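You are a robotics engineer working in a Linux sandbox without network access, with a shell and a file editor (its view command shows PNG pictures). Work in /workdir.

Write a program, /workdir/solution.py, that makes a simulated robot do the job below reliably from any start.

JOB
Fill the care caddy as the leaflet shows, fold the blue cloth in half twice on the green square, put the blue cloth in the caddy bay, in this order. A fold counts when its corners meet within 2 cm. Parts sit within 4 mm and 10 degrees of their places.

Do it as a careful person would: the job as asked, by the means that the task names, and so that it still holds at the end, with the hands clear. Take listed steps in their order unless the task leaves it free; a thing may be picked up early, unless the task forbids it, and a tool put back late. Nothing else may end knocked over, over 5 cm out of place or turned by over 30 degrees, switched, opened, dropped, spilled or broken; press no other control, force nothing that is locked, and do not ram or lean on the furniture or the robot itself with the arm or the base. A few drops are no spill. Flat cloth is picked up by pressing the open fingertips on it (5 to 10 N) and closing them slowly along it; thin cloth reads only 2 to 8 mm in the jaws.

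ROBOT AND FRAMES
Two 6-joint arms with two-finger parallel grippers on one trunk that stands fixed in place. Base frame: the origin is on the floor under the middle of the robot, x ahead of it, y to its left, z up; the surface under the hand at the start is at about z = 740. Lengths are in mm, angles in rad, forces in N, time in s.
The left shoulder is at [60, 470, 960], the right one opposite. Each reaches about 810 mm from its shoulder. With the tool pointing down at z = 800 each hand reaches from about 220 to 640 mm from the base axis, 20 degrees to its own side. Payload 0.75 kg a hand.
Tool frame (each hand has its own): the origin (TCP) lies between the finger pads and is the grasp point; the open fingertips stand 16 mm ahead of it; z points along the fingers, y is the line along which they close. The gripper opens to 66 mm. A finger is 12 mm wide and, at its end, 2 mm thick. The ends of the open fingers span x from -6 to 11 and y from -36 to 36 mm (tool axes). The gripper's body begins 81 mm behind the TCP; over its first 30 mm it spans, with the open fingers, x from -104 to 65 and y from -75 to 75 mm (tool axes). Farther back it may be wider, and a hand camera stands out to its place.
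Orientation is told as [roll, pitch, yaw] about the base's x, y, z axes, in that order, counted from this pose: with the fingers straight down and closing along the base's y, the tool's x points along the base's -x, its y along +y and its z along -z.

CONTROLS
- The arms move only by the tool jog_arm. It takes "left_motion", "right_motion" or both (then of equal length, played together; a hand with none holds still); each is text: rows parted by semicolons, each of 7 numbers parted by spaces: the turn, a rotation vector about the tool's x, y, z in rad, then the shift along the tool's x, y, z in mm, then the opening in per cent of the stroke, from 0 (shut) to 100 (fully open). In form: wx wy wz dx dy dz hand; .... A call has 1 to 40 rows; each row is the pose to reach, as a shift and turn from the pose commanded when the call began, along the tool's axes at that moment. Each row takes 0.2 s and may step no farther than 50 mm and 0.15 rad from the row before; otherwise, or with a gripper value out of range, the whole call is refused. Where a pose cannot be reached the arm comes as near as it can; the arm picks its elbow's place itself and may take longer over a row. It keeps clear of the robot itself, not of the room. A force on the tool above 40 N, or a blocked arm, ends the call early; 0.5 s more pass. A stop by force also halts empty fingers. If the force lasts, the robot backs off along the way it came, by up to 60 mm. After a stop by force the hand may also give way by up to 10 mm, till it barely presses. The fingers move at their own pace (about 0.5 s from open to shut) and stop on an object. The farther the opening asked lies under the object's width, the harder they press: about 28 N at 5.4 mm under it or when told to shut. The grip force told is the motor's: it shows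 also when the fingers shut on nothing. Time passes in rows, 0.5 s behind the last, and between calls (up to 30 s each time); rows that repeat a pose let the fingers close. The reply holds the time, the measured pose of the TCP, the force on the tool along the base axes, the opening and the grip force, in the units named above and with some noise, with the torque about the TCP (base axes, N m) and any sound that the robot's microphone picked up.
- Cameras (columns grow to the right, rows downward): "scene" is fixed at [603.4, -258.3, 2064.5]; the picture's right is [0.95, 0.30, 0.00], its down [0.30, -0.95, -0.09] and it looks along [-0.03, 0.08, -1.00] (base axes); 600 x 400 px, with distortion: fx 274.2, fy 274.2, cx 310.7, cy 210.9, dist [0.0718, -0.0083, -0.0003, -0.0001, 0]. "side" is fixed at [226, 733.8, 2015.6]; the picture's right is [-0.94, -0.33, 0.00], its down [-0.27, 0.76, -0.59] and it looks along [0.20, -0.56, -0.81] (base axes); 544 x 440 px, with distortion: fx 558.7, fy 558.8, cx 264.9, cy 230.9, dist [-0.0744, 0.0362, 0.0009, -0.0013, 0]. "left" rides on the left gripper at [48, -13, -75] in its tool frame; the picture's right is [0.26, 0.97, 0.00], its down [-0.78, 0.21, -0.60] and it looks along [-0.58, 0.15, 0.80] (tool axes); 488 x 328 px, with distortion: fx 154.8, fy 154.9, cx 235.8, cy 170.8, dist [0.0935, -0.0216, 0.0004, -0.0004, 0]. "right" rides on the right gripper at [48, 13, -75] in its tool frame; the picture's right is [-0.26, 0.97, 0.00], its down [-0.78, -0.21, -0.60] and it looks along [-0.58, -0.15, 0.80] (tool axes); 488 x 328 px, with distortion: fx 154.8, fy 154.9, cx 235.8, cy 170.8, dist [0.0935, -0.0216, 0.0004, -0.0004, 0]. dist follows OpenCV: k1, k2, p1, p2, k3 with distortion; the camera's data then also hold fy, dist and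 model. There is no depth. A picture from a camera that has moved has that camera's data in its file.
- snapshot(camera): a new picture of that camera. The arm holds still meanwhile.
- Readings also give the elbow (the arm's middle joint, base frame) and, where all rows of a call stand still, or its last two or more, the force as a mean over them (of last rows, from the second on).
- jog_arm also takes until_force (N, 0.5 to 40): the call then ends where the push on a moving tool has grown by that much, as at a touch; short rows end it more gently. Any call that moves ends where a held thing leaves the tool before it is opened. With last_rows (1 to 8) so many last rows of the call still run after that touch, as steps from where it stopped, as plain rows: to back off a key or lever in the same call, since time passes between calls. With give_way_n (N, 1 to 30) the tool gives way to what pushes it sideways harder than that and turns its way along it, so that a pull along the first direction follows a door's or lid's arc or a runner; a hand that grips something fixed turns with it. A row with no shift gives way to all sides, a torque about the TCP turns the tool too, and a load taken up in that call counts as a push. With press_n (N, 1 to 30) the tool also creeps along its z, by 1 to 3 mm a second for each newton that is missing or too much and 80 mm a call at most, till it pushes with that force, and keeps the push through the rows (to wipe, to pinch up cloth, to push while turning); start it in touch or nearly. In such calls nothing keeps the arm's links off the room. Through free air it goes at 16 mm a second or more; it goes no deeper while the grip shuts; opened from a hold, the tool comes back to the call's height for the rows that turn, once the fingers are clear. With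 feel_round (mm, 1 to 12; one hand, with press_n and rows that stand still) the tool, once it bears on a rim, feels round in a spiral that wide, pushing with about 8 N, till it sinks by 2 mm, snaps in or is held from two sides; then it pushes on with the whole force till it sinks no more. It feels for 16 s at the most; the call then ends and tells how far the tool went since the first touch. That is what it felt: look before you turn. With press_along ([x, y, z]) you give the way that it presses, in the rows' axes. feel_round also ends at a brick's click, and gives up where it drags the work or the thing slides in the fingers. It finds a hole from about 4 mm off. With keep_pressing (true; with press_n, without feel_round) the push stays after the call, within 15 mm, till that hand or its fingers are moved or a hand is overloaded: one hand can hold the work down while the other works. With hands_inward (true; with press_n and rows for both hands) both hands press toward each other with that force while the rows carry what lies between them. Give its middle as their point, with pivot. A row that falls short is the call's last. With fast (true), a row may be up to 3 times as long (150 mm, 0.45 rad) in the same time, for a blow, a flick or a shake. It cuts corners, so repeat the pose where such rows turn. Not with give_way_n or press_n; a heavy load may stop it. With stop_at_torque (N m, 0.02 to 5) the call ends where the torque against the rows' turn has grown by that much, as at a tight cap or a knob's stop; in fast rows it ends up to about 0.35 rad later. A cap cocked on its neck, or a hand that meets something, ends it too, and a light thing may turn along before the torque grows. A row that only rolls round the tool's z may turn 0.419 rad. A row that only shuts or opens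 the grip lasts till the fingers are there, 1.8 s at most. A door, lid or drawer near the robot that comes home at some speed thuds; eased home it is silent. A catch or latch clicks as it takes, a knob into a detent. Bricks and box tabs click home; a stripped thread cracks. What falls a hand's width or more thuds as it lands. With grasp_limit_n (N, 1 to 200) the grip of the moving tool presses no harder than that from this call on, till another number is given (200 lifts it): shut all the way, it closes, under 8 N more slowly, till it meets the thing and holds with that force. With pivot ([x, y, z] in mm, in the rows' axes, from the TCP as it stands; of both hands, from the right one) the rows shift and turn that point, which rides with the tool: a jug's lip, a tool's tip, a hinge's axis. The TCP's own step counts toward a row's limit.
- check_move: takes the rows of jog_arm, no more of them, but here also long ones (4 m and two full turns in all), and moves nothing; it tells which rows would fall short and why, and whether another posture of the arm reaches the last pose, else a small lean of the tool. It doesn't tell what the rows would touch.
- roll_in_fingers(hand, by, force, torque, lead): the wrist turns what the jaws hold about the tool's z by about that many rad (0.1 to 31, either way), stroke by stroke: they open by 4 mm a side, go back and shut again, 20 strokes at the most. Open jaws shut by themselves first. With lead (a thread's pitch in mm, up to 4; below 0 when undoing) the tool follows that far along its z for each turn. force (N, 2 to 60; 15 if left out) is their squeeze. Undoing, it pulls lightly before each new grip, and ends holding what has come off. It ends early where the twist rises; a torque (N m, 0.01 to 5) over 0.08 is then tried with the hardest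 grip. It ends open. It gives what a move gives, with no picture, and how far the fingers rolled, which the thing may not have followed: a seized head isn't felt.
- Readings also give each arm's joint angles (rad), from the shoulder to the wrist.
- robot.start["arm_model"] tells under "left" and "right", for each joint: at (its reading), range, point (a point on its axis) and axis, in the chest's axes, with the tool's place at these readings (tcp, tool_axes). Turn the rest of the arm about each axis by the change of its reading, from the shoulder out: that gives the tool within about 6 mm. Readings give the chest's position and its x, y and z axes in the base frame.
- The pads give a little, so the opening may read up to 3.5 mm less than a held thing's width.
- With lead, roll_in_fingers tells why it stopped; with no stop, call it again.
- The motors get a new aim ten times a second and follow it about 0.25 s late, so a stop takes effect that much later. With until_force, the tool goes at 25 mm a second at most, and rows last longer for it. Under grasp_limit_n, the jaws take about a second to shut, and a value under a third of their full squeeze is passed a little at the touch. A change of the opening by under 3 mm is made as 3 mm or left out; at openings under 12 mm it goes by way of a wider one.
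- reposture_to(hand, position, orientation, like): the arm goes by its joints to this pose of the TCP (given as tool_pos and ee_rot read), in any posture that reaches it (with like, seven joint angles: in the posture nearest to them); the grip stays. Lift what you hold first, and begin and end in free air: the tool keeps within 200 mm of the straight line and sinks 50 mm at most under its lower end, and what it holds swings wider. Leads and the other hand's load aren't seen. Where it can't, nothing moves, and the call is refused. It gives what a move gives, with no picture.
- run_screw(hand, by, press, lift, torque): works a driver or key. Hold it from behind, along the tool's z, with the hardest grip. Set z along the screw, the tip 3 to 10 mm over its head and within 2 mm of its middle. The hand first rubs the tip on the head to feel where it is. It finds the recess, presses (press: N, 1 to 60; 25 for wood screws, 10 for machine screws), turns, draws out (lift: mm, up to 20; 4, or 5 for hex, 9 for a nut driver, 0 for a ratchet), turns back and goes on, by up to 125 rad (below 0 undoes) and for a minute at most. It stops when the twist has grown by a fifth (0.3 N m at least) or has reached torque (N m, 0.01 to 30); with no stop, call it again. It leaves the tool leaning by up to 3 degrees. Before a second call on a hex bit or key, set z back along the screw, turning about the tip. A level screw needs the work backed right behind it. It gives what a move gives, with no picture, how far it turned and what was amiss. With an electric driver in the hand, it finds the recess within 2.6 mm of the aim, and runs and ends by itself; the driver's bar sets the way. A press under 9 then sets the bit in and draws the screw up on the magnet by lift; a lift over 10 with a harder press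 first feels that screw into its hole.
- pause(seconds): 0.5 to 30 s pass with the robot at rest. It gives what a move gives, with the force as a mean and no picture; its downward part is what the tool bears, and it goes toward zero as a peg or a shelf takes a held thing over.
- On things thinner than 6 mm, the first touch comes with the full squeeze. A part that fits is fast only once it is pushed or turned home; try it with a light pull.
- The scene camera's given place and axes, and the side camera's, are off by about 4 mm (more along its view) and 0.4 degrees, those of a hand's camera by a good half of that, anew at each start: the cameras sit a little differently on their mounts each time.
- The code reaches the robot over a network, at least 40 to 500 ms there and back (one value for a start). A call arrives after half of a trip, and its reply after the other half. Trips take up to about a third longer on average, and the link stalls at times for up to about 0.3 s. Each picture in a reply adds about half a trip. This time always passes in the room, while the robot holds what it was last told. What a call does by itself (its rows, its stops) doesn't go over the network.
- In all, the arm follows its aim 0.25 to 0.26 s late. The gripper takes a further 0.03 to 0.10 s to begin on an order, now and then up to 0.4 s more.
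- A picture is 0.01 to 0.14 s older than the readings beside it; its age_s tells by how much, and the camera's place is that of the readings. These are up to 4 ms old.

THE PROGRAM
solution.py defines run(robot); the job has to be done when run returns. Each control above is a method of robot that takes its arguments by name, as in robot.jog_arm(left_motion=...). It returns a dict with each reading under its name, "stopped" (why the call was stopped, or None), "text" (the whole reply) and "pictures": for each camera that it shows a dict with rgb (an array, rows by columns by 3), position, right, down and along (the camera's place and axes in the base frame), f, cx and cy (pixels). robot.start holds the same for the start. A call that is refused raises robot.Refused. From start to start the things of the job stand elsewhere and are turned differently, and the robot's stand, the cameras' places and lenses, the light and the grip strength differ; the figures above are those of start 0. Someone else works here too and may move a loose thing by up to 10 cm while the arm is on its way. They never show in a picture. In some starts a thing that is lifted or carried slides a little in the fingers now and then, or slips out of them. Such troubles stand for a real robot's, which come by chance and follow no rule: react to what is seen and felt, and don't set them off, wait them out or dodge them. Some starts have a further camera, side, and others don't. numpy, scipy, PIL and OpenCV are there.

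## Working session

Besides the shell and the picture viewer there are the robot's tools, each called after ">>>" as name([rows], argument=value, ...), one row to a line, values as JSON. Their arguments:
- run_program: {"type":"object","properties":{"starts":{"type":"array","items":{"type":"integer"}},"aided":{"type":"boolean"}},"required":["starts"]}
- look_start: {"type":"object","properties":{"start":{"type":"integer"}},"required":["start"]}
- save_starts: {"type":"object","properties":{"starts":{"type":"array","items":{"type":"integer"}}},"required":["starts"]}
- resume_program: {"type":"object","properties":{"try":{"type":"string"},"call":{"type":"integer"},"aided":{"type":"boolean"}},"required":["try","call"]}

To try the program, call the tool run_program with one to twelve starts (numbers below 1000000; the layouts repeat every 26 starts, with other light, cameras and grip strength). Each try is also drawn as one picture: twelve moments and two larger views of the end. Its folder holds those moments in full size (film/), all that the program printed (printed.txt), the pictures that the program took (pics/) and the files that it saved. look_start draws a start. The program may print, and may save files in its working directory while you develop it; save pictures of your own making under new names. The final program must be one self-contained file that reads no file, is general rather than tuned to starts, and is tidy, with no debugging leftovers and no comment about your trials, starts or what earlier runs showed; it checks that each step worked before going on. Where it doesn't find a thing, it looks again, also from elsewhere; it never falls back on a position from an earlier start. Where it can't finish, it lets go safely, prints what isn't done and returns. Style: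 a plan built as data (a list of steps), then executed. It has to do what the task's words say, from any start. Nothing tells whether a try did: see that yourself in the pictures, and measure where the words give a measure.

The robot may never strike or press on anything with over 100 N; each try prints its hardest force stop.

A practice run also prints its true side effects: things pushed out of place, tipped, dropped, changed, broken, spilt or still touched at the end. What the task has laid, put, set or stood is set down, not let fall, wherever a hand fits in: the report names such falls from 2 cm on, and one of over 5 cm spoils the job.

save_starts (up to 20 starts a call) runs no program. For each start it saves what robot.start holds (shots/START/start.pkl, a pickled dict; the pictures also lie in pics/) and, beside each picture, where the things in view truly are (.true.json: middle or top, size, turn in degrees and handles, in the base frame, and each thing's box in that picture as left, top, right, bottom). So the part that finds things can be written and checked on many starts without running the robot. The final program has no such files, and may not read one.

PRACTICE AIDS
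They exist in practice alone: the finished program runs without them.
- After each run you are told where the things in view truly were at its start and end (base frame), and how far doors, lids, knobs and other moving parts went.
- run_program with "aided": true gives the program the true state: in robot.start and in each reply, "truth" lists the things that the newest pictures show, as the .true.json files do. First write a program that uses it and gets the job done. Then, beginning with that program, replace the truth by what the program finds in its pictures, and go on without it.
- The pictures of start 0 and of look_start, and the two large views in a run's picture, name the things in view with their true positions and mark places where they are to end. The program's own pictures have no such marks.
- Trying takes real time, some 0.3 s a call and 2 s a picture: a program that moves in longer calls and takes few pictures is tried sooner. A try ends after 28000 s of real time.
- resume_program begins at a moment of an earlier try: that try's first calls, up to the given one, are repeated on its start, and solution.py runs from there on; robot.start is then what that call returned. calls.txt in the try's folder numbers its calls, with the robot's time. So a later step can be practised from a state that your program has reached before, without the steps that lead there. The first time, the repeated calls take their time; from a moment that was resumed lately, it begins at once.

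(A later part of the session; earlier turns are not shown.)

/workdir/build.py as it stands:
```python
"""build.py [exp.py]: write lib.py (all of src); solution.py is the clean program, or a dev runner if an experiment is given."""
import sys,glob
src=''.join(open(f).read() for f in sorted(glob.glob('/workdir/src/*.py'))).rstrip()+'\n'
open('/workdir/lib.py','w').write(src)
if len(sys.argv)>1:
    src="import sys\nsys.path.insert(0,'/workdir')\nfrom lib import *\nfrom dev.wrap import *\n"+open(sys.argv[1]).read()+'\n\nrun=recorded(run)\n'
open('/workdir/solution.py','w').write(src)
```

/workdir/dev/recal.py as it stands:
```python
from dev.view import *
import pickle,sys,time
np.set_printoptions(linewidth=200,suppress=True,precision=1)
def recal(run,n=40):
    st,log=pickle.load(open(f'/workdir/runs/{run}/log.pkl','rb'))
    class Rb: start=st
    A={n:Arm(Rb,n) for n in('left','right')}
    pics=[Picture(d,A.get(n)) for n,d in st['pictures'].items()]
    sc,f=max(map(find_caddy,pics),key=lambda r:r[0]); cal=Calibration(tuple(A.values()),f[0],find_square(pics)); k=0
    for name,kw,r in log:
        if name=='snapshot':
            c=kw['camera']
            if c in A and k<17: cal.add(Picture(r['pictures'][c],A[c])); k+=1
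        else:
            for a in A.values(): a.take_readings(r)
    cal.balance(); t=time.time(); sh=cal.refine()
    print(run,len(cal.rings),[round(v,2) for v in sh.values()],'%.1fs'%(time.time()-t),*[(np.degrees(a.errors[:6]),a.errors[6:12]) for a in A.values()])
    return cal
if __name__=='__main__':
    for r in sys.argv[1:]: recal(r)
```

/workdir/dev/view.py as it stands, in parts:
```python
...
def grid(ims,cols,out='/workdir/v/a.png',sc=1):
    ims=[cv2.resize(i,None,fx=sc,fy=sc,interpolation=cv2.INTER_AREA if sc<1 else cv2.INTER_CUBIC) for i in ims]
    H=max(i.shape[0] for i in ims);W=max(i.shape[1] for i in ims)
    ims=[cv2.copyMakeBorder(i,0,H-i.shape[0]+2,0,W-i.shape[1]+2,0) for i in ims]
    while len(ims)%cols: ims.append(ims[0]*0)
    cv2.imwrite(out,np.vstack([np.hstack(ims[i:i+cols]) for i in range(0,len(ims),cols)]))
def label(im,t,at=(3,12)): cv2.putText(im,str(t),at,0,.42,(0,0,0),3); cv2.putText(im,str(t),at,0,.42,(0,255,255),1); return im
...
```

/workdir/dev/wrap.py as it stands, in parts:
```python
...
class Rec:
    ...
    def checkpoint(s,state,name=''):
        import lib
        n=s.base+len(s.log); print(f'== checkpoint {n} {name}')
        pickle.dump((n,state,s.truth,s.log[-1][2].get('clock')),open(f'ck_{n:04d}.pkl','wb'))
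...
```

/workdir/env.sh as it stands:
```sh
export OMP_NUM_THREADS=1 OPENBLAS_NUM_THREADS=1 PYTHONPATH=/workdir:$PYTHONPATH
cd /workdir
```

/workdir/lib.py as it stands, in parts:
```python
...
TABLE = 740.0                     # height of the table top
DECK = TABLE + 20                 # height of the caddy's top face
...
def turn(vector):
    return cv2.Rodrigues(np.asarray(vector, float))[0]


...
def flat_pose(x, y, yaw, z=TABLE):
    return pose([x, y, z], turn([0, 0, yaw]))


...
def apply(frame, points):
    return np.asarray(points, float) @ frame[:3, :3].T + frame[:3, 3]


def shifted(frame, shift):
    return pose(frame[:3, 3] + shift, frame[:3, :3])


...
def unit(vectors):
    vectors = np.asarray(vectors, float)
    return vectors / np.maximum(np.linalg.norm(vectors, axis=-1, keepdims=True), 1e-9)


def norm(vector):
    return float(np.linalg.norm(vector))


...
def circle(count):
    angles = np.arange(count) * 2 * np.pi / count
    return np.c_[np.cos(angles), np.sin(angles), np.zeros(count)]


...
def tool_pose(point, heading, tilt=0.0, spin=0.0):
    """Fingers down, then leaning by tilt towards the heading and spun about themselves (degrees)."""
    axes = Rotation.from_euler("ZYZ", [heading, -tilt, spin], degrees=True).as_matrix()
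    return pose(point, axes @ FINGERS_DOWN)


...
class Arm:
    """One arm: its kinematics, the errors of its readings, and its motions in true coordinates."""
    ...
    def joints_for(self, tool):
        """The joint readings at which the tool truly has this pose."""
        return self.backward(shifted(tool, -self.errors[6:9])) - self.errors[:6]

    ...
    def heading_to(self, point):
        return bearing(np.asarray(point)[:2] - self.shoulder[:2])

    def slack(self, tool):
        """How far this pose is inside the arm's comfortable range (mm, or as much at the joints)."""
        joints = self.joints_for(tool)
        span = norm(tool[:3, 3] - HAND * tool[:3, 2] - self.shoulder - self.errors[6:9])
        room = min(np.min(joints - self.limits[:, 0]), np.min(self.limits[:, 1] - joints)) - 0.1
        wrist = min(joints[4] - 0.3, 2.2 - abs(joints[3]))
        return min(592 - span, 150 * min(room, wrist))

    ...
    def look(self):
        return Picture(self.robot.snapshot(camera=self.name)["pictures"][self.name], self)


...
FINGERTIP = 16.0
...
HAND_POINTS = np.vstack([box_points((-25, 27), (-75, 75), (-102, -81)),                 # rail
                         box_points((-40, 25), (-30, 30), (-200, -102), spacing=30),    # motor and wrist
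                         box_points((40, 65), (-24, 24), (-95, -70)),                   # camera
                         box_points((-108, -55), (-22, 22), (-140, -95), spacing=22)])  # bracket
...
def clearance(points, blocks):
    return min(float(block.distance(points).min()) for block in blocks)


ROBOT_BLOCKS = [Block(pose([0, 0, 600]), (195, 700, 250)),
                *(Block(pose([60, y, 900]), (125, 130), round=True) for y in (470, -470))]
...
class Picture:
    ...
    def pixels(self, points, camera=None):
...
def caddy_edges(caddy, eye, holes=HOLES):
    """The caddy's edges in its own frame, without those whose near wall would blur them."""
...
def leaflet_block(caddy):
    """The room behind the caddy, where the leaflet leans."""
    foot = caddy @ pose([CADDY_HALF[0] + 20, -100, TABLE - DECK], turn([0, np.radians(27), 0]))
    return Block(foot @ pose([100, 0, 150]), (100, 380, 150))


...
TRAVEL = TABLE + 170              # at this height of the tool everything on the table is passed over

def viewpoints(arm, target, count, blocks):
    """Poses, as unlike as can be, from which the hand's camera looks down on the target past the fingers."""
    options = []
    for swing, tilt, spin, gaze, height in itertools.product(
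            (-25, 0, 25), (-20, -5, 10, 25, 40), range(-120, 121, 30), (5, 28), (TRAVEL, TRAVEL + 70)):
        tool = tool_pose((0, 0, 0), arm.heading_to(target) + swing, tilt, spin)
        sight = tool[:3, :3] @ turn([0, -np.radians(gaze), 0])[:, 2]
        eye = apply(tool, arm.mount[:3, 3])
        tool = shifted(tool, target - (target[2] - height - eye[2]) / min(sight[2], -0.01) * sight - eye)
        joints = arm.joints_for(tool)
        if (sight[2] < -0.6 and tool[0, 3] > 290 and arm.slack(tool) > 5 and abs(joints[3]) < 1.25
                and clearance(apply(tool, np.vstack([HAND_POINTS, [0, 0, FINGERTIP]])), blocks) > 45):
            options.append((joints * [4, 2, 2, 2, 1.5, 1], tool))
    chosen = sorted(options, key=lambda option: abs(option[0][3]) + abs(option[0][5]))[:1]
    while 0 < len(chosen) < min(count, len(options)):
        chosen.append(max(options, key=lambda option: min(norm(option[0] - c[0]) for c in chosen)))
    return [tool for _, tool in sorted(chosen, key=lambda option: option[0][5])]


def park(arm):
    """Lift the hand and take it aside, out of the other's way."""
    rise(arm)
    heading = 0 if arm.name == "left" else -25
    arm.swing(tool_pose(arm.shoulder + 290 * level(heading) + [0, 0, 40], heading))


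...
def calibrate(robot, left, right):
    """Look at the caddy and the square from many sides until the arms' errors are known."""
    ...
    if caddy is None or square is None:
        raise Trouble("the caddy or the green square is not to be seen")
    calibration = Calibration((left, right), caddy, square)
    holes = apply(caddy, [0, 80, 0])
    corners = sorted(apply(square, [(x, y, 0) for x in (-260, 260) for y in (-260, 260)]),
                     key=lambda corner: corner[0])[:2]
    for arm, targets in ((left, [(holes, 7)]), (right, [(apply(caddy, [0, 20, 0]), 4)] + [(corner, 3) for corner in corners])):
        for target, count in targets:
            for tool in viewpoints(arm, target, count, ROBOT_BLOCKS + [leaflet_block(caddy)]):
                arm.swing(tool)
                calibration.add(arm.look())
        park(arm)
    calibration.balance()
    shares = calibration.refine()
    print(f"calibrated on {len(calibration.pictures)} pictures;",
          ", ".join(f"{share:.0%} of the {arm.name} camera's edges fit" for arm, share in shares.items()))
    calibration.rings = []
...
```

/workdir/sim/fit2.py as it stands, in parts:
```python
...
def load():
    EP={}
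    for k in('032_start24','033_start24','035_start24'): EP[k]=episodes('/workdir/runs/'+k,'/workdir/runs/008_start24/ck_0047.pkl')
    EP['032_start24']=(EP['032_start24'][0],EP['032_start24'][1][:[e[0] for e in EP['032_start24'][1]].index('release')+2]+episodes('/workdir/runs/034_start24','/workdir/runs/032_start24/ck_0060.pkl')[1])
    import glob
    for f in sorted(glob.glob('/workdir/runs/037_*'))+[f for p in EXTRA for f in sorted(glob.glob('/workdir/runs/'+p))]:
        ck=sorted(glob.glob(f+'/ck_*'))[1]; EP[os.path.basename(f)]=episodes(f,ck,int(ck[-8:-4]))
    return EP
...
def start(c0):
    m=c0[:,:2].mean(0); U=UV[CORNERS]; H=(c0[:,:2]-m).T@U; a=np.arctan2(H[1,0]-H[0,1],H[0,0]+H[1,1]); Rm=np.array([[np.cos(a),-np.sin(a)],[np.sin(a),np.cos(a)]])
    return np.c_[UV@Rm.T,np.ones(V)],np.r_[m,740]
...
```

View /workdir/v/a.png

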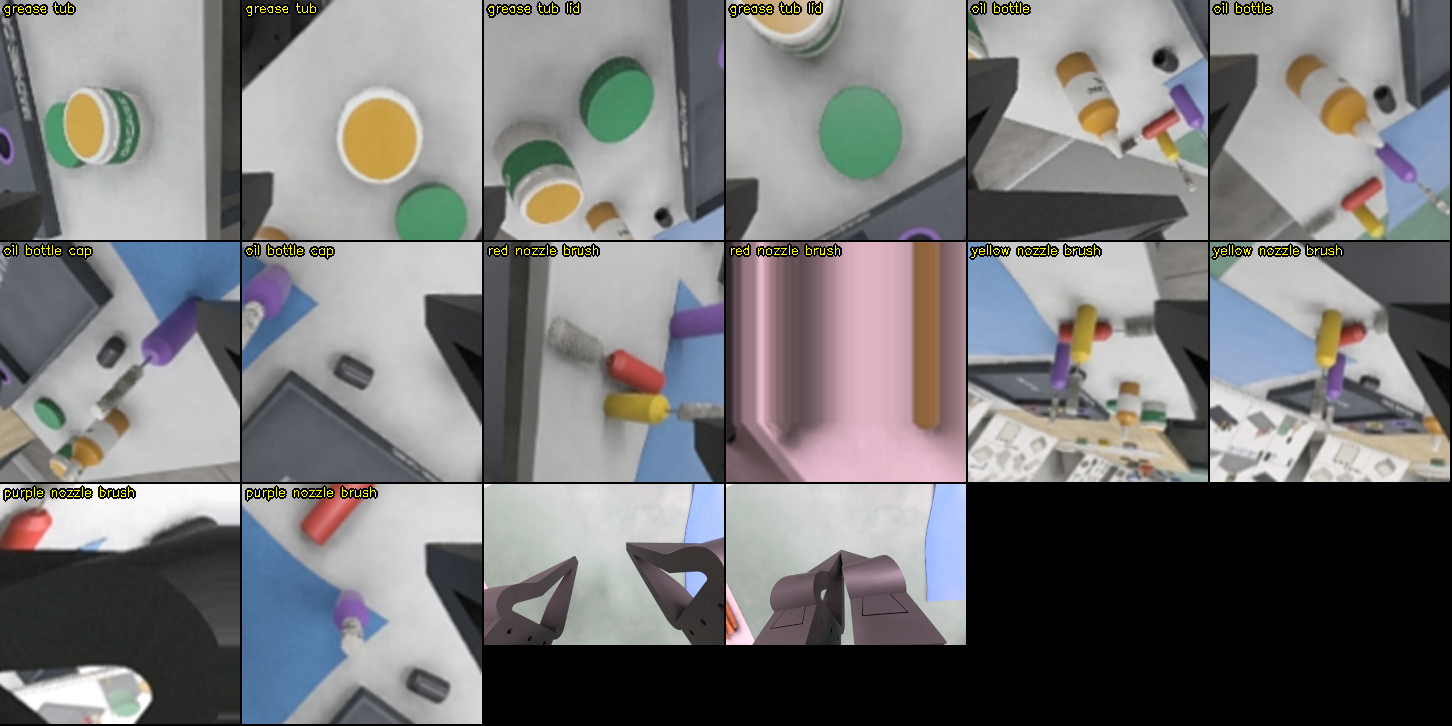

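```bash
cd /workdir; . env.sh; python - <<'E'
import re
s=open('src/40_calibration.py').read()
old=s[s.index('def viewpoints'):s.index('def park')]
new='''def views(arm, target, blocks, spins, gazes, heights):
    """Poses from which the hand's camera looks down on the target, gaze degrees beside the tool's axis."""
    for swing, tilt, spin, gaze, height in itertools.product((-25, 0, 25), (-20, -5, 10, 25, 40), spins, gazes, heights):
        tool = tool_pose((0, 0, 0), arm.heading_to(target) + swing, tilt, spin)
        sight = tool[:3, :3] @ turn([0, -np.radians(gaze), 0])[:, 2]
        eye = apply(tool, arm.mount[:3, 3])
        tool = shifted(tool, target - (target[2] - height - eye[2]) / min(sight[2], -0.01) * sight - eye)
        joints = arm.joints_for(tool)
        if (sight[2] < -0.6 and tool[0, 3] > 290 and arm.slack(tool) > 5 and abs(joints[3]) < 1.25
                and clearance(apply(tool, np.vstack([HAND_POINTS, [0, 0, FINGERTIP]])), blocks) > 45):
            yield tool, joints, sight


def unlike_views(arm, target, count, blocks):
    """Some views of the target from postures as unlike as can be."""
    options = [(joints * [4, 2, 2, 2, 1.5, 1], tool) for tool, joints, _ in
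               views(arm, target, blocks, range(-120, 121, 30), (5, 28), (TRAVEL, TRAVEL + 70))]
    chosen = sorted(options, key=lambda option: abs(option[0][3]) + abs(option[0][5]))[:1]
    while 0 < len(chosen) < min(count, len(options)):
        chosen.append(max(options, key=lambda option: min(norm(option[0] - c[0]) for c in chosen)))
    return [tool for _, tool in sorted(chosen, key=lambda option: option[0][5])]


def best_view(arm, target, blocks, height=TRAVEL + 30, sight=(0.2, 0, -1), gazes=(15,)):
    """The view of the target that comes nearest to the wanted line of sight, if there is any."""
    options = [(np.degrees(np.arccos(min(has @ unit(sight), 1))) + 8 * abs(joints[3]) + 5 * abs(joints[5]), tool)
               for tool, joints, has in views(arm, target, blocks, range(-90, 91, 30), gazes, (height,))]
    return min(options, key=lambda option: option[0])[1] if options else None


'''
s=s.replace(old,new).replace('for tool in viewpoints(','for tool in unlike_views(')
open('src/40_calibration.py','w').write(s)
E
cat > exp/survey1.py <<'E'
def run(robot):
    L,R=Arm(robot,'left'),Arm(robot,'right')
    cal=calibrate(robot,L,R); th=robot.truth
    off=(cal.caddy[:3,3]-th['care caddy']['centre'])*[1,1,0]
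    robot.checkpoint((L,R,cal,off),'calibrated')
    blocks=ROBOT_BLOCKS+[leaflet_block(cal.caddy)]; pics=[]
    for arm,ys in((R,(-330,-200)),(L,(-70,70))):
        for y in ys:
            T=best_view(arm,apply(cal.caddy,[-150,y,TABLE-DECK]),blocks)
            if T is None: print('no view',y); continue
            arm.swing(T); pics.append(arm.look())
        park(arm)
    robot.checkpoint((L,R,cal,off),'surveyed')
    pickle.dump((pics,dict(th),off,cal.caddy,cal.square),open('survey.pkl','wb'))
E
python build.py exp/survey1.py; python - <<'E'
from lib import *
import pickle
st=pickle.load(open('shots/3/start.pkl','rb'))
class Rb: start=st
L,R=Arm(Rb,'left'),Arm(Rb,'right')
for c in((512,5),(562,55),(462,155),(512,105)):
  caddy=flat_pose(*c,0,DECK); blocks=ROBOT_BLOCKS+[leaflet_block(caddy)]
  for arm,ys in((R,(-330,-200)),(L,(-70,70))):
    for y in ys:
        T=best_view(arm,apply(caddy,[-150,y,TABLE-DECK]),blocks); print(c,y,None if T is None else (T[:3,3].round(),T[:3,2].round(2),np.degrees(arm.joints_for(T)).round()))
E
```

```text
(512, 5) -330 (array([ 354., -331.,  940.]), array([-0.06, -0.07, -1.  ]), array([ 27.,   1., 112.,  -2.,  71.,   7.]))
(512, 5) -200 (array([ 353., -200.,  940.]), array([-0.06, -0.06, -1.  ]), array([43., 14., 95.,  0., 76., 30.]))
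(512, 5) -70 (array([315., -36., 940.]), array([ 0.09, -0.15, -0.98]), array([63., 38., 56., -1., 76., 93.]))
(512, 5) 70 (array([355.,  83., 940.]), array([-0.05,  0.07, -1.  ]), array([53., 32., 67.,  0., 86., 30.]))
(562, 55) -330 (array([ 404., -282.,  940.]), array([-0.05, -0.07, -1.  ]), array([30., 13., 97., -2., 75.,  6.]))
(562, 55) -200 (array([ 403., -150.,  940.]), array([-0.06, -0.06, -1.  ]), array([43., 28., 74.,  0., 84., 30.]))
(562, 55) -70 (array([377.,  28., 940.]), array([ 0.03, -0.17, -0.98]), array([53., 34., 64.,  5., 73., 63.]))
(562, 55) 70 (array([404., 132., 940.]), array([-0.06,  0.06, -1.  ]), array([45., 31., 69.,  0., 86., 30.]))
(462, 155) -330 (array([ 304., -181.,  940.]), array([-0.06, -0.07, -1.  ]), array([ 50.,  11., 100.,   0.,  75.,  30.]))
(462, 155) -200 (array([296., -49., 940.]), array([-0.01, -0.09, -1.  ]), array([62., 30., 69., -2., 85., 37.]))
(462, 155) -70 (array([305.,  93., 940.]), array([-0.05,  0.07, -1.  ]), array([57., 24., 80.,  0., 81., 30.]))
(462, 155) 70 (array([304., 232., 940.]), array([-0.06,  0.06, -1.  ]), array([ 44.,   4., 108.,   0.,  72.,  30.]))
(512, 105) -330 (array([ 353., -230.,  940.]), array([-0.07, -0.05, -1.  ]), array([ 39.,  11., 100.,   0.,  75.,  30.]))
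(512, 105) -200 (array([ 354., -101.,  940.]), array([-0.05, -0.07, -1.  ]), array([51., 28., 73.,  0., 84., 30.]))
(512, 105) -70 (array([355.,  43., 940.]), array([-0.05,  0.07, -1.  ]), array([55., 40., 53.,  0., 92., 30.]))
(512, 105) 70 (array([354., 182., 940.]), array([-0.06,  0.06, -1.  ]), array([44., 17., 91.,  0., 77., 30.]))
```

>>> run_program(starts=[0,2,3,4,6,9,11,16,17,20,22,25], aided=true)

```text
start 0: the program ran to its end; ended at 135 s after 48 calls; force stops 0; side effects: none; picture: runs/039_start0/film.png
truly, at the start (base frame, mm): grease tub middle [353.0, 278.0, 764.0], turned -93.0 degrees; oil bottle middle [391.0, -51.0, 786.0], turned -162.0 degrees; red nozzle brush middle [297.0, -61.0, 793.0], turned -71.0 degrees; yellow nozzle brush middle [362.0, -158.0, 795.0], turned -90.0 degrees; purple nozzle brush middle [375.0, 31.0, 793.0], turned -76.0 degrees; grease tub lid middle [324.0, 187.0, 746.0], turned 103.0 degrees; oil bottle cap middle [316.0, -163.0, 749.0], turned -60.0 degrees; blue cloth middle [496.0, -157.0, 741.0], its own corners [[338.0, -28.0, 741.0], [365.0, -307.0, 741.0], [647.0, -282.0, 741.0], [617.0, -3.0, 743.0]], 100% lying open; green square top [577.0, -515.0, 740.0], turned 90.0 degrees; caddy bay top [512.0, 100.0, 744.0], turned 90.0 degrees; care caddy middle [512.0, 155.0, 750.0], turned -90.0 degrees
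truly, at the end (base frame, mm): grease tub middle [353.0, 278.0, 764.0], turned -93.0 degrees; oil bottle middle [391.0, -51.0, 786.0], turned -162.0 degrees; red nozzle brush middle [297.0, -61.0, 793.0], turned -71.0 degrees; yellow nozzle brush middle [362.0, -158.0, 795.0], turned -90.0 degrees; purple nozzle brush middle [375.0, 31.0, 793.0], turned -76.0 degrees; grease tub lid middle [324.0, 187.0, 746.0], turned 103.0 degrees; oil bottle cap middle [316.0, -163.0, 749.0], turned -60.0 degrees; blue cloth middle [496.0, -157.0, 741.0], its own corners [[338.0, -28.0, 741.0], [365.0, -307.0, 741.0], [647.0, -282.0, 741.0], [617.0, -3.0, 743.0]], 100% lying open; green square top [577.0, -515.0, 740.0], turned 90.0 degrees; caddy bay top [512.0, 100.0, 744.0], turned 90.0 degrees; seal tin middle [472.0, 717.0, 750.0], turned -78.0 degrees; care caddy middle [512.0, 155.0, 750.0], turned -90.0 degrees; fuse carton middle [562.0, 713.0, 750.0], turned -96.0 degrees
calibrated on 17 pictures; 82% of the left camera's edges fit, 74% of the right camera's edges fit
== checkpoint 38 calibrated
== checkpoint 48 surveyed
calls 48 wall 99 cpu 9

start 2: the program ran to its end; ended at 136 s after 48 calls; force stops 0; side effects: none; picture: runs/039_start2/film.png
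truly, at the start (base frame, mm): grease tub middle [373.0, 237.0, 764.0], turned 151.0 degrees; oil bottle middle [304.0, 66.0, 785.0], turned 139.0 degrees; red nozzle brush middle [290.0, -78.0, 793.0], turned -102.0 degrees; yellow nozzle brush middle [313.0, -134.0, 793.0], turned -98.0 degrees; purple nozzle brush middle [417.0, -84.0, 795.0], turned -79.0 degrees; grease tub lid middle [318.0, 147.0, 746.0], turned -174.0 degrees; oil bottle cap middle [352.0, 51.0, 749.0], turned -167.0 degrees; blue cloth middle [545.0, -183.0, 741.0], its own corners [[396.0, -41.0, 741.0], [402.0, -319.0, 741.0], [685.0, -320.0, 741.0], [678.0, -40.0, 743.0]], 100% lying open; green square top [577.0, -565.0, 740.0], turned 90.0 degrees; caddy bay top [512.0, 50.0, 744.0], turned 90.0 degrees; care caddy middle [512.0, 105.0, 750.0], turned -90.0 degrees
truly, at the end (base frame, mm): grease tub middle [373.0, 237.0, 764.0], turned 151.0 degrees; oil bottle middle [304.0, 66.0, 785.0], turned 139.0 degrees; red nozzle brush middle [290.0, -78.0, 793.0], turned -102.0 degrees; yellow nozzle brush middle [313.0, -134.0, 793.0], turned -98.0 degrees; purple nozzle brush middle [417.0, -84.0, 795.0], turned -79.0 degrees; grease tub lid middle [318.0, 147.0, 746.0], turned -174.0 degrees; oil bottle cap middle [352.0, 51.0, 749.0], turned -167.0 degrees; blue cloth middle [545.0, -183.0, 741.0], its own corners [[396.0, -41.0, 741.0], [402.0, -319.0, 741.0], [685.0, -320.0, 741.0], [678.0, -40.0, 743.0]], 100% lying open; green square top [577.0, -565.0, 740.0], turned 90.0 degrees; caddy bay top [512.0, 50.0, 744.0], turned 90.0 degrees; seal tin middle [472.0, 667.0, 750.0], turned -78.0 degrees; fuse carton middle [562.0, 663.0, 750.0], turned -96.0 degrees; white spares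 box right front ear middle [480.0, 770.0, 741.0], turned to -0.0 degrees (shut 90.0, open 0.0); care caddy middle [512.0, 105.0, 750.0], turned -90.0 degrees
truly, parts that move: white spares box right front ear turns from 90 (shut) to 0 (open) degrees: -0 at the start, -0 to -0 on the way, -0 at the end
calibrated on 17 pictures; 74% of the left camera's edges fit, 72% of the right camera's edges fit
== checkpoint 38 calibrated
== checkpoint 48 surveyed
calls 48 wall 100 cpu 9

start 3: the program ran to its end; ended at 131 s after 48 calls; force stops 0; side effects: none; picture: runs/039_start3/film.png
truly, at the start (base frame, mm): grease tub middle [311.0, 142.0, 764.0], turned -124.0 degrees; oil bottle middle [391.0, -232.0, 785.0], turned 50.0 degrees; red nozzle brush middle [348.0, -130.0, 793.0], turned -111.0 degrees; yellow nozzle brush middle [337.0, -313.0, 793.0], turned -102.0 degrees; purple nozzle brush middle [382.0, -90.0, 793.0], turned -91.0 degrees; grease tub lid middle [307.0, 19.0, 746.0], turned 144.0 degrees; blue cloth middle [551.0, -256.0, 745.0], its own corners [[380.0, -168.0, 741.0], [443.0, -418.0, 741.0], [718.0, -354.0, 741.0], [635.0, -87.0, 744.0]], 99% lying open; green square top [577.0, -665.0, 740.0], turned 90.0 degrees; caddy bay top [512.0, -50.0, 744.0], turned 90.0 degrees; care caddy middle [512.0, 5.0, 750.0], turned -90.0 degrees
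truly, at the end (base frame, mm): grease tub middle [311.0, 142.0, 764.0], turned -124.0 degrees; oil bottle middle [391.0, -232.0, 785.0], turned 50.0 degrees; red nozzle brush middle [348.0, -130.0, 793.0], turned -111.0 degrees; yellow nozzle brush middle [337.0, -313.0, 793.0], turned -102.0 degrees; purple nozzle brush middle [382.0, -90.0, 793.0], turned -91.0 degrees; grease tub lid middle [307.0, 19.0, 746.0], turned 144.0 degrees; blue cloth middle [551.0, -256.0, 745.0], its own corners [[380.0, -168.0, 741.0], [443.0, -418.0, 741.0], [718.0, -354.0, 741.0], [635.0, -87.0, 744.0]], 99% lying open; green square top [577.0, -665.0, 740.0], turned 90.0 degrees; caddy bay top [512.0, -50.0, 744.0], turned 90.0 degrees; seal tin middle [472.0, 567.0, 750.0], turned -78.0 degrees; fuse carton middle [562.0, 563.0, 750.0], turned -96.0 degrees; white spares box right front ear middle [480.0, 670.0, 741.0], turned to -0.0 degrees (shut 90.0, open 0.0); white spares box right side middle [572.0, 670.0, 741.0], turned to -0.0 degrees (shut 90.0, open 0.0); filter cartridge middle [652.0, 568.0, 750.0], turned -90.0 degrees; white spares box front wall middle [480.0, 778.0, 741.0], turned to -0.0 degrees (shut 90.0, open 0.0)
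truly, parts that move: white spares box right front ear turns from 90 (shut) to 0 (open) degrees: -0 at the start, -0 to -0 on the way, -0 at the end; white spares box right side turns from 90 (shut) to 0 (open) degrees: -0 at the start, -0 to -0 on the way, -0 at the end; white spares box inner wall turns from 90 (shut) to 0 (open) degrees: -0 at the start, -0 to -0 on the way, -0 at the end; white spares box wall top turns from 90 (shut) to 0 (open) degrees: -0 at the start, -0 to -0 on the way, -0 at the end; white spares box front wall turns from 90 (shut) to 0 (open) degrees: -0 at the start, -0 to -0 on the way, -0 at the end
calibrated on 17 pictures; 85% of the left camera's edges fit, 80% of the right camera's edges fit
== checkpoint 38 calibrated
== checkpoint 48 surveyed
calls 48 wall 95 cpu 8

start 4: the program ran to its end; ended at 131 s after 48 calls; force stops 0; side effects: none; picture: runs/039_start4/film.png
truly, at the start (base frame, mm): grease tub middle [367.0, 28.0, 764.0], turned -104.0 degrees; oil bottle middle [392.0, -140.0, 786.0], turned 179.0 degrees; red nozzle brush middle [344.0, -177.0, 793.0], turned -105.0 degrees; yellow nozzle brush middle [366.0, -239.0, 750.0], turned -28.0 degrees; purple nozzle brush middle [425.0, -86.0, 793.0], turned -86.0 degrees; grease tub lid middle [307.0, 176.0, 746.0], turned 113.0 degrees; oil bottle cap middle [300.0, -16.0, 749.0], turned 131.0 degrees; blue cloth middle [523.0, -220.0, 741.0], its own corners [[343.0, -123.0, 741.0], [422.0, -391.0, 741.0], [694.0, -316.0, 741.0], [613.0, -47.0, 743.0]], 100% lying open; green square top [577.0, -565.0, 740.0], turned 90.0 degrees; caddy bay top [512.0, 50.0, 744.0], turned 90.0 degrees; care caddy middle [512.0, 105.0, 750.0],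 turned -90.0 degrees
truly, at the end (base frame, mm): grease tub middle [367.0, 28.0, 764.0], turned -104.0 degrees; oil bottle middle [392.0, -140.0, 786.0], turned 179.0 degrees; red nozzle brush middle [344.0, -177.0, 793.0], turned -105.0 degrees; yellow nozzle brush middle [366.0, -239.0, 750.0], turned -28.0 degrees; purple nozzle brush middle [425.0, -86.0, 793.0], turned -86.0 degrees; grease tub lid middle [307.0, 176.0, 746.0], turned 113.0 degrees; oil bottle cap middle [300.0, -16.0, 749.0], turned 131.0 degrees; blue cloth middle [523.0, -220.0, 741.0], its own corners [[343.0, -123.0, 741.0], [422.0, -391.0, 741.0], [694.0, -316.0, 741.0], [613.0, -47.0, 743.0]], 100% lying open; green square top [577.0, -565.0, 740.0], turned 90.0 degrees; caddy bay top [512.0, 50.0, 744.0], turned 90.0 degrees; seal tin middle [472.0, 667.0, 750.0], turned -78.0 degrees; fuse carton middle [562.0, 663.0, 750.0], turned -96.0 degrees; white spares box right front ear middle [480.0, 770.0, 741.0], turned to -0.0 degrees (shut 90.0, open 0.0); care caddy middle [512.0, 105.0, 750.0], turned -90.0 degrees; filter cartridge middle [652.0, 668.0, 750.0], turned -90.0 degrees
truly, parts that move: white spares box right front ear turns from 90 (shut) to 0 (open) degrees: -0 at the start, -0 to -0 on the way, -0 at the end
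calibrated on 17 pictures; 72% of the left camera's edges fit, 64% of the right camera's edges fit
== checkpoint 38 calibrated
== checkpoint 48 surveyed
calls 48 wall 100 cpu 9

start 6: the program ran to its end; ended at 134 s after 47 calls; force stops 0; side effects: none; picture: runs/039_start6/film.png
truly, at the start (base frame, mm): grease tub middle [408.0, 188.0, 764.0], turned 80.0 degrees; oil bottle middle [362.0, -4.0, 785.0], turned -60.0 degrees; red nozzle brush middle [419.0, -105.0, 793.0], turned -71.0 degrees; yellow nozzle brush middle [472.0, -296.0, 794.0], turned -117.0 degrees; purple nozzle brush middle [435.0, -13.0, 793.0], turned -76.0 degrees; grease tub lid middle [394.0, 106.0, 746.0], turned 2.0 degrees; oil bottle cap middle [393.0, -175.0, 749.0], turned 119.0 degrees; blue cloth middle [567.0, -298.0, 741.0], its own corners [[461.0, -121.0, 741.0], [394.0, -394.0, 741.0], [667.0, -466.0, 741.0], [733.0, -193.0, 743.0]], 100% lying open; green square top [627.0, -615.0, 740.0], turned 90.0 degrees; caddy bay top [562.0, 0.0, 744.0], turned 90.0 degrees; care caddy middle [562.0, 55.0, 750.0], turned -90.0 degrees
truly, at the end (base frame, mm): grease tub middle [408.0, 188.0, 764.0], turned 80.0 degrees; oil bottle middle [362.0, -4.0, 785.0], turned -60.0 degrees; red nozzle brush middle [419.0, -105.0, 793.0], turned -71.0 degrees; yellow nozzle brush middle [472.0, -296.0, 794.0], turned -117.0 degrees; purple nozzle brush middle [435.0, -13.0, 793.0], turned -76.0 degrees; grease tub lid middle [394.0, 106.0, 746.0], turned 2.0 degrees; oil bottle cap middle [393.0, -175.0, 749.0], turned 119.0 degrees; blue cloth middle [567.0, -298.0, 741.0], its own corners [[461.0, -121.0, 741.0], [394.0, -394.0, 741.0], [667.0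, -466.0, 741.0], [733.0, -193.0, 743.0]], 100% lying open; green square top [627.0, -615.0, 740.0], turned 90.0 degrees; caddy bay top [562.0, 0.0, 744.0], turned 90.0 degrees; seal tin middle [522.0, 617.0, 750.0], turned -78.0 degrees; fuse carton middle [612.0, 613.0, 750.0], turned -96.0 degrees; white spares box right front ear middle [530.0, 720.0, 741.0], turned to -0.0 degrees (shut 90.0, open 0.0)
truly, parts that move: white spares box right front ear turns from 90 (shut) to 0 (open) degrees: -0 at the start, -0 to -0 on the way, -0 at the end
calibrated on 17 pictures; 88% of the left camera's edges fit, 83% of the right camera's edges fit
== checkpoint 37 calibrated
== checkpoint 47 surveyed
calls 47 wall 104 cpu 9

start 9: the program ran to its end; ended at 143 s after 49 calls; force stops 0; side effects: none; picture: runs/039_start9/film.png
truly, at the start (base frame, mm): grease tub middle [312.0, 259.0, 764.0], turned -50.0 degrees; oil bottle middle [269.0, 112.0, 785.0], turned -45.0 degrees; red nozzle brush middle [304.0, -50.0, 793.0], turned -119.0 degrees; yellow nozzle brush middle [265.0, -113.0, 793.0], turned -56.0 degrees; purple nozzle brush middle [351.0, -39.0, 793.0], turned -117.0 degrees; grease tub lid middle [274.0, 177.0, 746.0], turned 5.0 degrees; blue cloth middle [510.0, -174.0, 742.0], its own corners [[320.0, -105.0, 741.0], [429.0, -355.0, 741.0], [691.0, -247.0, 741.0], [579.0, 10.0, 743.0]], 100% lying open; green square top [527.0, -515.0, 740.0], turned 90.0 degrees; caddy bay top [462.0, 100.0, 744.0], turned 90.0 degrees; care caddy middle [462.0, 155.0, 750.0], turned -90.0 degrees
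truly, at the end (base frame, mm): grease tub middle [312.0, 259.0, 764.0], turned -50.0 degrees; oil bottle middle [269.0, 112.0, 785.0], turned -45.0 degrees; red nozzle brush middle [304.0, -50.0, 793.0], turned -119.0 degrees; yellow nozzle brush middle [265.0, -113.0, 793.0], turned -56.0 degrees; purple nozzle brush middle [351.0, -39.0, 793.0], turned -117.0 degrees; grease tub lid middle [274.0, 177.0, 746.0], turned 5.0 degrees; blue cloth middle [510.0, -174.0, 742.0], its own corners [[320.0, -105.0, 741.0], [429.0, -355.0, 741.0], [691.0, -247.0, 741.0], [579.0, 10.0, 743.0]], 100% lying open; green square top [527.0, -515.0, 740.0], turned 90.0 degrees; caddy bay top [462.0, 100.0, 744.0], turned 90.0 degrees; seal tin middle [422.0, 718.0, 750.0], turned -78.0 degrees; fuse carton middle [512.0, 713.0, 750.0], turned -96.0 degrees; care caddy middle [462.0, 155.0, 750.0], turned -90.0 degrees; filter cartridge middle [602.0, 718.0, 750.0], turned -90.0 degrees; white spares box right front ear middle [429.0, 821.0, 741.0], turned to -0.0 degrees (shut 90.0, open 0.0)
truly, parts that move: white spares box right front ear turns from 90 (shut) to 0 (open) degrees: -0 at the start, -0 to -0 on the way, -0 at the end
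calibrated on 17 pictures; 86% of the left camera's edges fit, 87% of the right camera's edges fit
== checkpoint 39 calibrated
== checkpoint 49 surveyed
calls 49 wall 102 cpu 9

start 11: the program ran to its end; ended at 136 s after 47 calls; force stops 0; side effects: none; picture: runs/039_start11/film.png
truly, at the start (base frame, mm): grease tub middle [301.0, 229.0, 764.0], turned 153.0 degrees; oil bottle middle [307.0, 70.0, 785.0], turned 179.0 degrees; red nozzle brush middle [299.0, -140.0, 793.0], turned -115.0 degrees; yellow nozzle brush middle [387.0, -105.0, 793.0], turned -91.0 degrees; purple nozzle brush middle [330.0, 19.0, 793.0], turned -101.0 degrees; grease tub lid middle [352.0, 128.0, 746.0], turned 87.0 degrees; oil bottle cap middle [418.0, -185.0, 749.0], turned 88.0 degrees; blue cloth middle [542.0, -143.0, 745.0], its own corners [[389.0, -11.0, 752.0], [405.0, -281.0, 741.0], [689.0, -272.0, 741.0], [661.0, 8.0, 743.0]], 100% lying open; green square top [577.0, -565.0, 740.0], turned 90.0 degrees; caddy bay top [512.0, 50.0, 744.0], turned 90.0 degrees; care caddy middle [512.0, 105.0, 750.0], turned -90.0 degrees; caddy leaflet middle [791.0, -69.0, 873.0], turned -82.0 degrees
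truly, at the end (base frame, mm): grease tub middle [301.0, 229.0, 764.0], turned 153.0 degrees; oil bottle middle [307.0, 70.0, 785.0], turned 179.0 degrees; red nozzle brush middle [299.0, -140.0, 793.0], turned -115.0 degrees; yellow nozzle brush middle [387.0, -105.0, 793.0], turned -91.0 degrees; purple nozzle brush middle [330.0, 19.0, 793.0], turned -101.0 degrees; grease tub lid middle [352.0, 128.0, 746.0], turned 87.0 degrees; oil bottle cap middle [418.0, -185.0, 749.0], turned 88.0 degrees; blue cloth middle [542.0, -143.0, 745.0], its own corners [[389.0, -11.0, 752.0], [405.0, -281.0, 741.0], [689.0, -272.0, 741.0], [661.0, 8.0, 743.0]], 100% lying open; green square top [577.0, -565.0, 740.0], turned 90.0 degrees; caddy bay top [512.0, 50.0, 744.0], turned 90.0 degrees; seal tin middle [472.0, 667.0, 750.0], turned -78.0 degrees; fuse carton middle [562.0, 663.0, 750.0], turned -96.0 degrees; white spares box right front ear middle [480.0, 770.0, 741.0], turned to -0.0 degrees (shut 90.0, open 0.0); filter cartridge middle [652.0, 668.0, 750.0], turned -90.0 degrees; care caddy middle [512.0, 105.0, 750.0], turned -90.0 degrees
truly, parts that move: white spares box right front ear turns from 90 (shut) to 0 (open) degrees: -0 at the start, -0 to -0 on the way, -0 at the end
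calibrated on 17 pictures; 88% of the left camera's edges fit, 10% of the right camera's edges fit
== checkpoint 37 calibrated
== checkpoint 47 surveyed
calls 47 wall 94 cpu 9

start 16: the program ran to its end; ended at 150 s after 48 calls; force stops 0; side effects: none; picture: runs/039_start16/film.png
truly, at the start (base frame, mm): grease tub middle [307.0, 170.0, 764.0], turned -95.0 degrees; oil bottle middle [326.0, 60.0, 785.0], turned 105.0 degrees; red nozzle brush middle [300.0, -132.0, 750.0], turned -97.0 degrees; yellow nozzle brush middle [315.0, -161.0, 793.0], turned -89.0 degrees; purple nozzle brush middle [373.0, -90.0, 795.0], turned -91.0 degrees; grease tub lid middle [373.0, 167.0, 746.0], turned -103.0 degrees; oil bottle cap middle [386.0, -11.0, 749.0], turned -147.0 degrees; blue cloth middle [500.0, -215.0, 741.0], its own corners [[366.0, -60.0, 741.0], [344.0, -338.0, 741.0], [626.0, -365.0, 741.0], [646.0, -85.0, 743.0]], 100% lying open; green square top [577.0, -565.0, 740.0], turned 90.0 degrees; caddy bay top [512.0, 50.0, 744.0], turned 90.0 degrees; care caddy middle [512.0, 105.0, 750.0], turned -90.0 degrees
truly, at the end (base frame, mm): grease tub middle [307.0, 170.0, 764.0], turned -95.0 degrees; oil bottle middle [326.0, 60.0, 785.0], turned 105.0 degrees; red nozzle brush middle [300.0, -132.0, 750.0], turned -97.0 degrees; yellow nozzle brush middle [315.0, -161.0, 793.0], turned -89.0 degrees; purple nozzle brush middle [373.0, -90.0, 795.0], turned -91.0 degrees; grease tub lid middle [373.0, 167.0, 746.0], turned -103.0 degrees; oil bottle cap middle [386.0, -11.0, 749.0], turned -147.0 degrees; blue cloth middle [500.0, -215.0, 741.0], its own corners [[366.0, -60.0, 741.0], [344.0, -338.0, 741.0], [626.0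, -365.0, 741.0], [646.0, -85.0, 743.0]], 100% lying open; green square top [577.0, -565.0, 740.0], turned 90.0 degrees; caddy bay top [512.0, 50.0, 744.0], turned 90.0 degrees; seal tin middle [472.0, 668.0, 750.0], turned -78.0 degrees; fuse carton middle [562.0, 663.0, 750.0], turned -96.0 degrees; white spares box right front ear middle [479.0, 771.0, 741.0], turned to -0.0 degrees (shut 90.0, open 0.0); care caddy middle [512.0, 105.0, 750.0], turned -90.0 degrees
truly, parts that move: white spares box right front ear turns from 90 (shut) to 0 (open) degrees: -0 at the start, -0 to -0 on the way, -0 at the end
calibrated on 17 pictures; 85% of the left camera's edges fit, 78% of the right camera's edges fit
== checkpoint 38 calibrated
== checkpoint 48 surveyed
calls 48 wall 103 cpu 9

start 17: the program ran to its end; ended at 148 s after 48 calls; force stops 0; side effects: none; picture: runs/039_start17/film.png
truly, at the start (base frame, mm): grease tub middle [304.0, 247.0, 764.0], turned -153.0 degrees; oil bottle middle [340.0, 52.0, 785.0], turned 85.0 degrees; red nozzle brush middle [304.0, -119.0, 793.0], turned -68.0 degrees; yellow nozzle brush middle [351.0, -175.0, 793.0], turned -68.0 degrees; purple nozzle brush middle [365.0, -14.0, 793.0], turned -91.0 degrees; grease tub lid middle [341.0, 133.0, 746.0], turned -138.0 degrees; oil bottle cap middle [418.0, -79.0, 749.0], turned 69.0 degrees; blue cloth middle [518.0, -222.0, 741.0], its own corners [[336.0, -131.0, 741.0], [422.0, -394.0, 741.0], [692.0, -310.0, 741.0], [601.0, -47.0, 743.0]], 100% lying open; green square top [577.0, -565.0, 740.0], turned 90.0 degrees; caddy bay top [512.0, 50.0, 744.0], turned 90.0 degrees; care caddy middle [512.0, 105.0, 750.0], turned -90.0 degrees
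truly, at the end (base frame, mm): grease tub middle [304.0, 247.0, 764.0], turned -153.0 degrees; oil bottle middle [340.0, 52.0, 785.0], turned 85.0 degrees; red nozzle brush middle [304.0, -119.0, 793.0], turned -68.0 degrees; yellow nozzle brush middle [351.0, -175.0, 793.0], turned -68.0 degrees; purple nozzle brush middle [365.0, -14.0, 793.0], turned -91.0 degrees; grease tub lid middle [341.0, 133.0, 746.0], turned -138.0 degrees; oil bottle cap middle [418.0, -79.0, 749.0], turned 69.0 degrees; blue cloth middle [518.0, -222.0, 741.0], its own corners [[336.0, -131.0, 741.0], [422.0, -394.0, 741.0], [692.0, -310.0, 741.0], [601.0, -47.0, 743.0]], 100% lying open; green square top [577.0, -565.0, 740.0], turned 90.0 degrees; caddy bay top [512.0, 50.0, 744.0], turned 90.0 degrees; seal tin middle [472.0, 668.0, 750.0], turned -78.0 degrees; fuse carton middle [562.0, 663.0, 750.0], turned -96.0 degrees; white spares box right front ear middle [479.0, 771.0, 741.0], turned to -0.0 degrees (shut 90.0, open 0.0); filter cartridge middle [652.0, 668.0, 750.0], turned -90.0 degrees; care caddy middle [512.0, 105.0, 750.0], turned -90.0 degrees
truly, parts that move: white spares box right front ear turns from 90 (shut) to 0 (open) degrees: -0 at the start, -0 to -0 on the way, -0 at the end
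calibrated on 17 pictures; 76% of the left camera's edges fit, 78% of the right camera's edges fit
== checkpoint 38 calibrated
== checkpoint 48 surveyed
calls 48 wall 104 cpu 8

start 20: the program ran to its end; ended at 144 s after 48 calls; force stops 0; side effects: none; picture: runs/039_start20/film.png
truly, at the start (base frame, mm): grease tub middle [313.0, 228.0, 764.0], turned -77.0 degrees; oil bottle middle [331.0, -190.0, 786.0], turned -21.0 degrees; red nozzle brush middle [359.0, -27.0, 793.0], turned -119.0 degrees; yellow nozzle brush middle [277.0, -168.0, 793.0], turned -77.0 degrees; purple nozzle brush middle [403.0, -114.0, 794.0], turned -65.0 degrees; grease tub lid middle [310.0, 83.0, 746.0], turned 176.0 degrees; oil bottle cap middle [341.0, 146.0, 749.0], turned 107.0 degrees; blue cloth middle [468.0, -206.0, 741.0], its own corners [[331.0, -54.0, 741.0], [316.0, -331.0, 741.0], [597.0, -352.0, 741.0], [611.0, -73.0, 743.0]], 100% lying open; green square top [577.0, -565.0, 740.0], turned 90.0 degrees; caddy bay top [512.0, 50.0, 744.0], turned 90.0 degrees; care caddy middle [512.0, 105.0, 750.0], turned -90.0 degrees
truly, at the end (base frame, mm): grease tub middle [313.0, 228.0, 764.0], turned -77.0 degrees; oil bottle middle [331.0, -190.0, 786.0], turned -21.0 degrees; red nozzle brush middle [359.0, -27.0, 793.0], turned -119.0 degrees; yellow nozzle brush middle [277.0, -168.0, 793.0], turned -77.0 degrees; purple nozzle brush middle [403.0, -114.0, 794.0], turned -65.0 degrees; grease tub lid middle [310.0, 83.0, 746.0], turned 176.0 degrees; oil bottle cap middle [341.0, 146.0, 749.0], turned 107.0 degrees; blue cloth middle [468.0, -206.0, 741.0], its own corners [[331.0, -54.0, 741.0], [316.0, -331.0, 741.0],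 [597.0, -352.0, 741.0], [611.0, -73.0, 743.0]], 100% lying open; green square top [577.0, -565.0, 740.0], turned 90.0 degrees; caddy bay top [512.0, 50.0, 744.0], turned 90.0 degrees; seal tin middle [472.0, 667.0, 750.0], turned -78.0 degrees; fuse carton middle [562.0, 663.0, 750.0], turned -96.0 degrees; white spares box right front ear middle [480.0, 770.0, 741.0], turned to -0.0 degrees (shut 90.0, open 0.0); filter cartridge middle [652.0, 668.0, 750.0], turned -90.0 degrees; care caddy middle [512.0, 105.0, 750.0], turned -90.0 degrees
truly, parts that move: white spares box right front ear turns from 90 (shut) to 0 (open) degrees: -0 at the start, -0 to -0 on the way, -0 at the end
calibrated on 17 pictures; 70% of the left camera's edges fit, 80% of the right camera's edges fit
== checkpoint 38 calibrated
== checkpoint 48 surveyed
calls 48 wall 101 cpu 8

start 22: the program ran to its end; ended at 129 s after 47 calls; force stops 0; side effects: none; picture: runs/039_start22/film.png
truly, at the start (base frame, mm): grease tub middle [336.0, 130.0, 764.0], turned -117.0 degrees; oil bottle middle [392.0, -167.0, 785.0], turned 82.0 degrees; red nozzle brush middle [312.0, -181.0, 793.0], turned -58.0 degrees; yellow nozzle brush middle [423.0, -288.0, 793.0], turned -127.0 degrees; purple nozzle brush middle [391.0, -46.0, 793.0], turned -90.0 degrees; grease tub lid middle [315.0, 24.0, 746.0], turned 40.0 degrees; oil bottle cap middle [420.0, -123.0, 749.0], turned 135.0 degrees; blue cloth middle [571.0, -254.0, 741.0], its own corners [[433.0, -103.0, 741.0], [418.0, -373.0, 741.0], [699.0, -402.0, 741.0], [714.0, -122.0, 750.0]], 100% lying open; green square top [577.0, -615.0, 740.0], turned 90.0 degrees; caddy bay top [512.0, 0.0, 744.0],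 turned 90.0 degrees; care caddy middle [512.0, 55.0, 750.0], turned -90.0 degrees
truly, at the end (base frame, mm): grease tub middle [336.0, 130.0, 764.0], turned -117.0 degrees; oil bottle middle [392.0, -167.0, 785.0], turned 82.0 degrees; red nozzle brush middle [312.0, -181.0, 793.0], turned -58.0 degrees; yellow nozzle brush middle [423.0, -288.0, 793.0], turned -127.0 degrees; purple nozzle brush middle [391.0, -46.0, 793.0], turned -90.0 degrees; grease tub lid middle [315.0, 24.0, 746.0], turned 40.0 degrees; oil bottle cap middle [420.0, -123.0, 749.0], turned 135.0 degrees; blue cloth middle [571.0, -254.0, 741.0], its own corners [[433.0, -103.0, 741.0], [418.0, -373.0, 741.0], [699.0, -402.0, 741.0], [714.0, -122.0, 750.0]], 100% lying open; green square top [577.0, -615.0, 740.0], turned 90.0 degrees; caddy bay top [512.0, 0.0, 744.0], turned 90.0 degrees; seal tin middle [472.0, 617.0, 750.0], turned -78.0 degrees; fuse carton middle [562.0, 613.0, 750.0], turned -96.0 degrees; filter cartridge middle [652.0, 618.0, 750.0], turned -90.0 degrees; white spares box right side middle [572.0, 720.0, 741.0], turned to -0.0 degrees (shut 90.0, open 0.0)
truly, parts that move: white spares box right front ear turns from 90 (shut) to 0 (open) degrees: -0 at the start, -0 to -0 on the way, -0 at the end; white spares box right side turns from 90 (shut) to 0 (open) degrees: -0 at the start, -0 to -0 on the way, -0 at the end; white spares box inner wall turns from 90 (shut) to 0 (open) degrees: -0 at the start, -0 to -0 on the way, -0 at the end
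calibrated on 17 pictures; 85% of the left camera's edges fit, 78% of the right camera's edges fit
== checkpoint 37 calibrated
== checkpoint 47 surveyed
calls 47 wall 98 cpu 9

start 25: the program ran to its end; ended at 131 s after 48 calls; force stops 0; side effects: none; picture: runs/039_start25/film.png
truly, at the start (base frame, mm): grease tub middle [328.0, 246.0, 764.0], turned -91.0 degrees; oil bottle middle [310.0, -186.0, 785.0], turned 60.0 degrees; red nozzle brush middle [297.0, -56.0, 793.0], turned -69.0 degrees; yellow nozzle brush middle [370.0, -108.0, 793.0], turned -96.0 degrees; purple nozzle brush middle [376.0, -60.0, 793.0], turned -78.0 degrees; grease tub lid middle [364.0, 62.0, 746.0], turned -152.0 degrees; oil bottle cap middle [436.0, -77.0, 749.0], turned 179.0 degrees; blue cloth middle [492.0, -232.0, 741.0], its own corners [[414.0, -48.0, 744.0], [310.0, -310.0, 741.0], [574.0, -410.0, 741.0], [668.0, -145.0, 743.0]], 100% lying open; green square top [577.0, -565.0, 740.0], turned 90.0 degrees; caddy bay top [512.0, 50.0, 744.0], turned 90.0 degrees; care caddy middle [512.0, 105.0, 750.0], turned -90.0 degrees; caddy leaflet middle [776.0, -67.0, 873.0], turned -95.0 degrees
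truly, at the end (base frame, mm): grease tub middle [328.0, 246.0, 764.0], turned -91.0 degrees; oil bottle middle [310.0, -186.0, 785.0], turned 60.0 degrees; red nozzle brush middle [297.0, -56.0, 793.0], turned -69.0 degrees; yellow nozzle brush middle [370.0, -108.0, 793.0], turned -96.0 degrees; purple nozzle brush middle [376.0, -60.0, 793.0], turned -78.0 degrees; grease tub lid middle [364.0, 62.0, 746.0], turned -152.0 degrees; oil bottle cap middle [436.0, -77.0, 749.0], turned 179.0 degrees; blue cloth middle [492.0, -232.0, 741.0], its own corners [[414.0, -48.0, 744.0], [310.0, -310.0, 741.0], [574.0, -410.0, 741.0], [668.0, -145.0, 743.0]], 100% lying open; green square top [577.0, -565.0, 740.0], turned 90.0 degrees; caddy bay top [512.0, 50.0, 744.0], turned 90.0 degrees; seal tin middle [472.0, 667.0, 750.0], turned -78.0 degrees; fuse carton middle [562.0, 663.0, 750.0], turned -96.0 degrees; white spares box right front ear middle [480.0, 770.0, 741.0], turned to -0.0 degrees (shut 90.0, open 0.0); filter cartridge middle [652.0, 668.0, 750.0], turned -90.0 degrees; care caddy middle [512.0, 105.0, 750.0], turned -90.0 degrees
truly, parts that move: white spares box right front ear turns from 90 (shut) to 0 (open) degrees: -0 at the start, -0 to -0 on the way, -0 at the end
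calibrated on 17 pictures; 76% of the left camera's edges fit, 72% of the right camera's edges fit
== checkpoint 38 calibrated
== checkpoint 48 surveyed
calls 48 wall 102 cpu 8
```

```bash
cd /workdir; . env.sh; cat > dev/calview.py <<'E'
from dev.recal import *
def show(cal,name='right',cols=4,sc=.75):
    ims=[]
    for p in cal.pictures:
        if p.arm.name!=name: continue
        im=bgr(p)
        for mark,e in((cal.square,SQUARE_EDGES),(cal.caddy,caddy_edges(cal.caddy,p.eye))):
            for u,v in p.pixels(apply(mark,e.points)): cv2.circle(im,(int(u),int(v)),1,(0,0,255),-1)
        ims.append(label(im,'ring' if any(r[0] is p for r in cal.rings) else ''))
    grid(ims,cols,sc=sc)
if __name__=='__main__': show(recal(sys.argv[1]),*sys.argv[2:3])
E
python dev/calview.py 039_start11; python dev/recal.py 037_start5
```

```text
039_start11 11 [np.float64(0.88), np.float64(0.1)] 4.2s (array([ 1.6,  0.2, -0.4, -5.9,  0. , -2.5]), array([-3.8, -3. , -0.1,  5.6, -0.1, -2.6])) (array([-0.2,  0.4, -0.7, -0.6,  0.4,  4.2]), array([ 0.1,  2.5,  0.1, -1.1,  0.3, -1. ]))
037_start5 10 [np.float64(0.9), np.float64(0.42)] 5.2s (array([-0.7,  0.2, -0.3,  1.9,  1.5,  1.5]), array([ 0.9, -0.1, -0.8,  1.7, -0.2, -2.5])) (array([0. , 0.2, 0.2, 3.6, 0.8, 1. ]), array([-0.5,  0.2, -0. ,  0.1,  0. ,  0.1]))
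```

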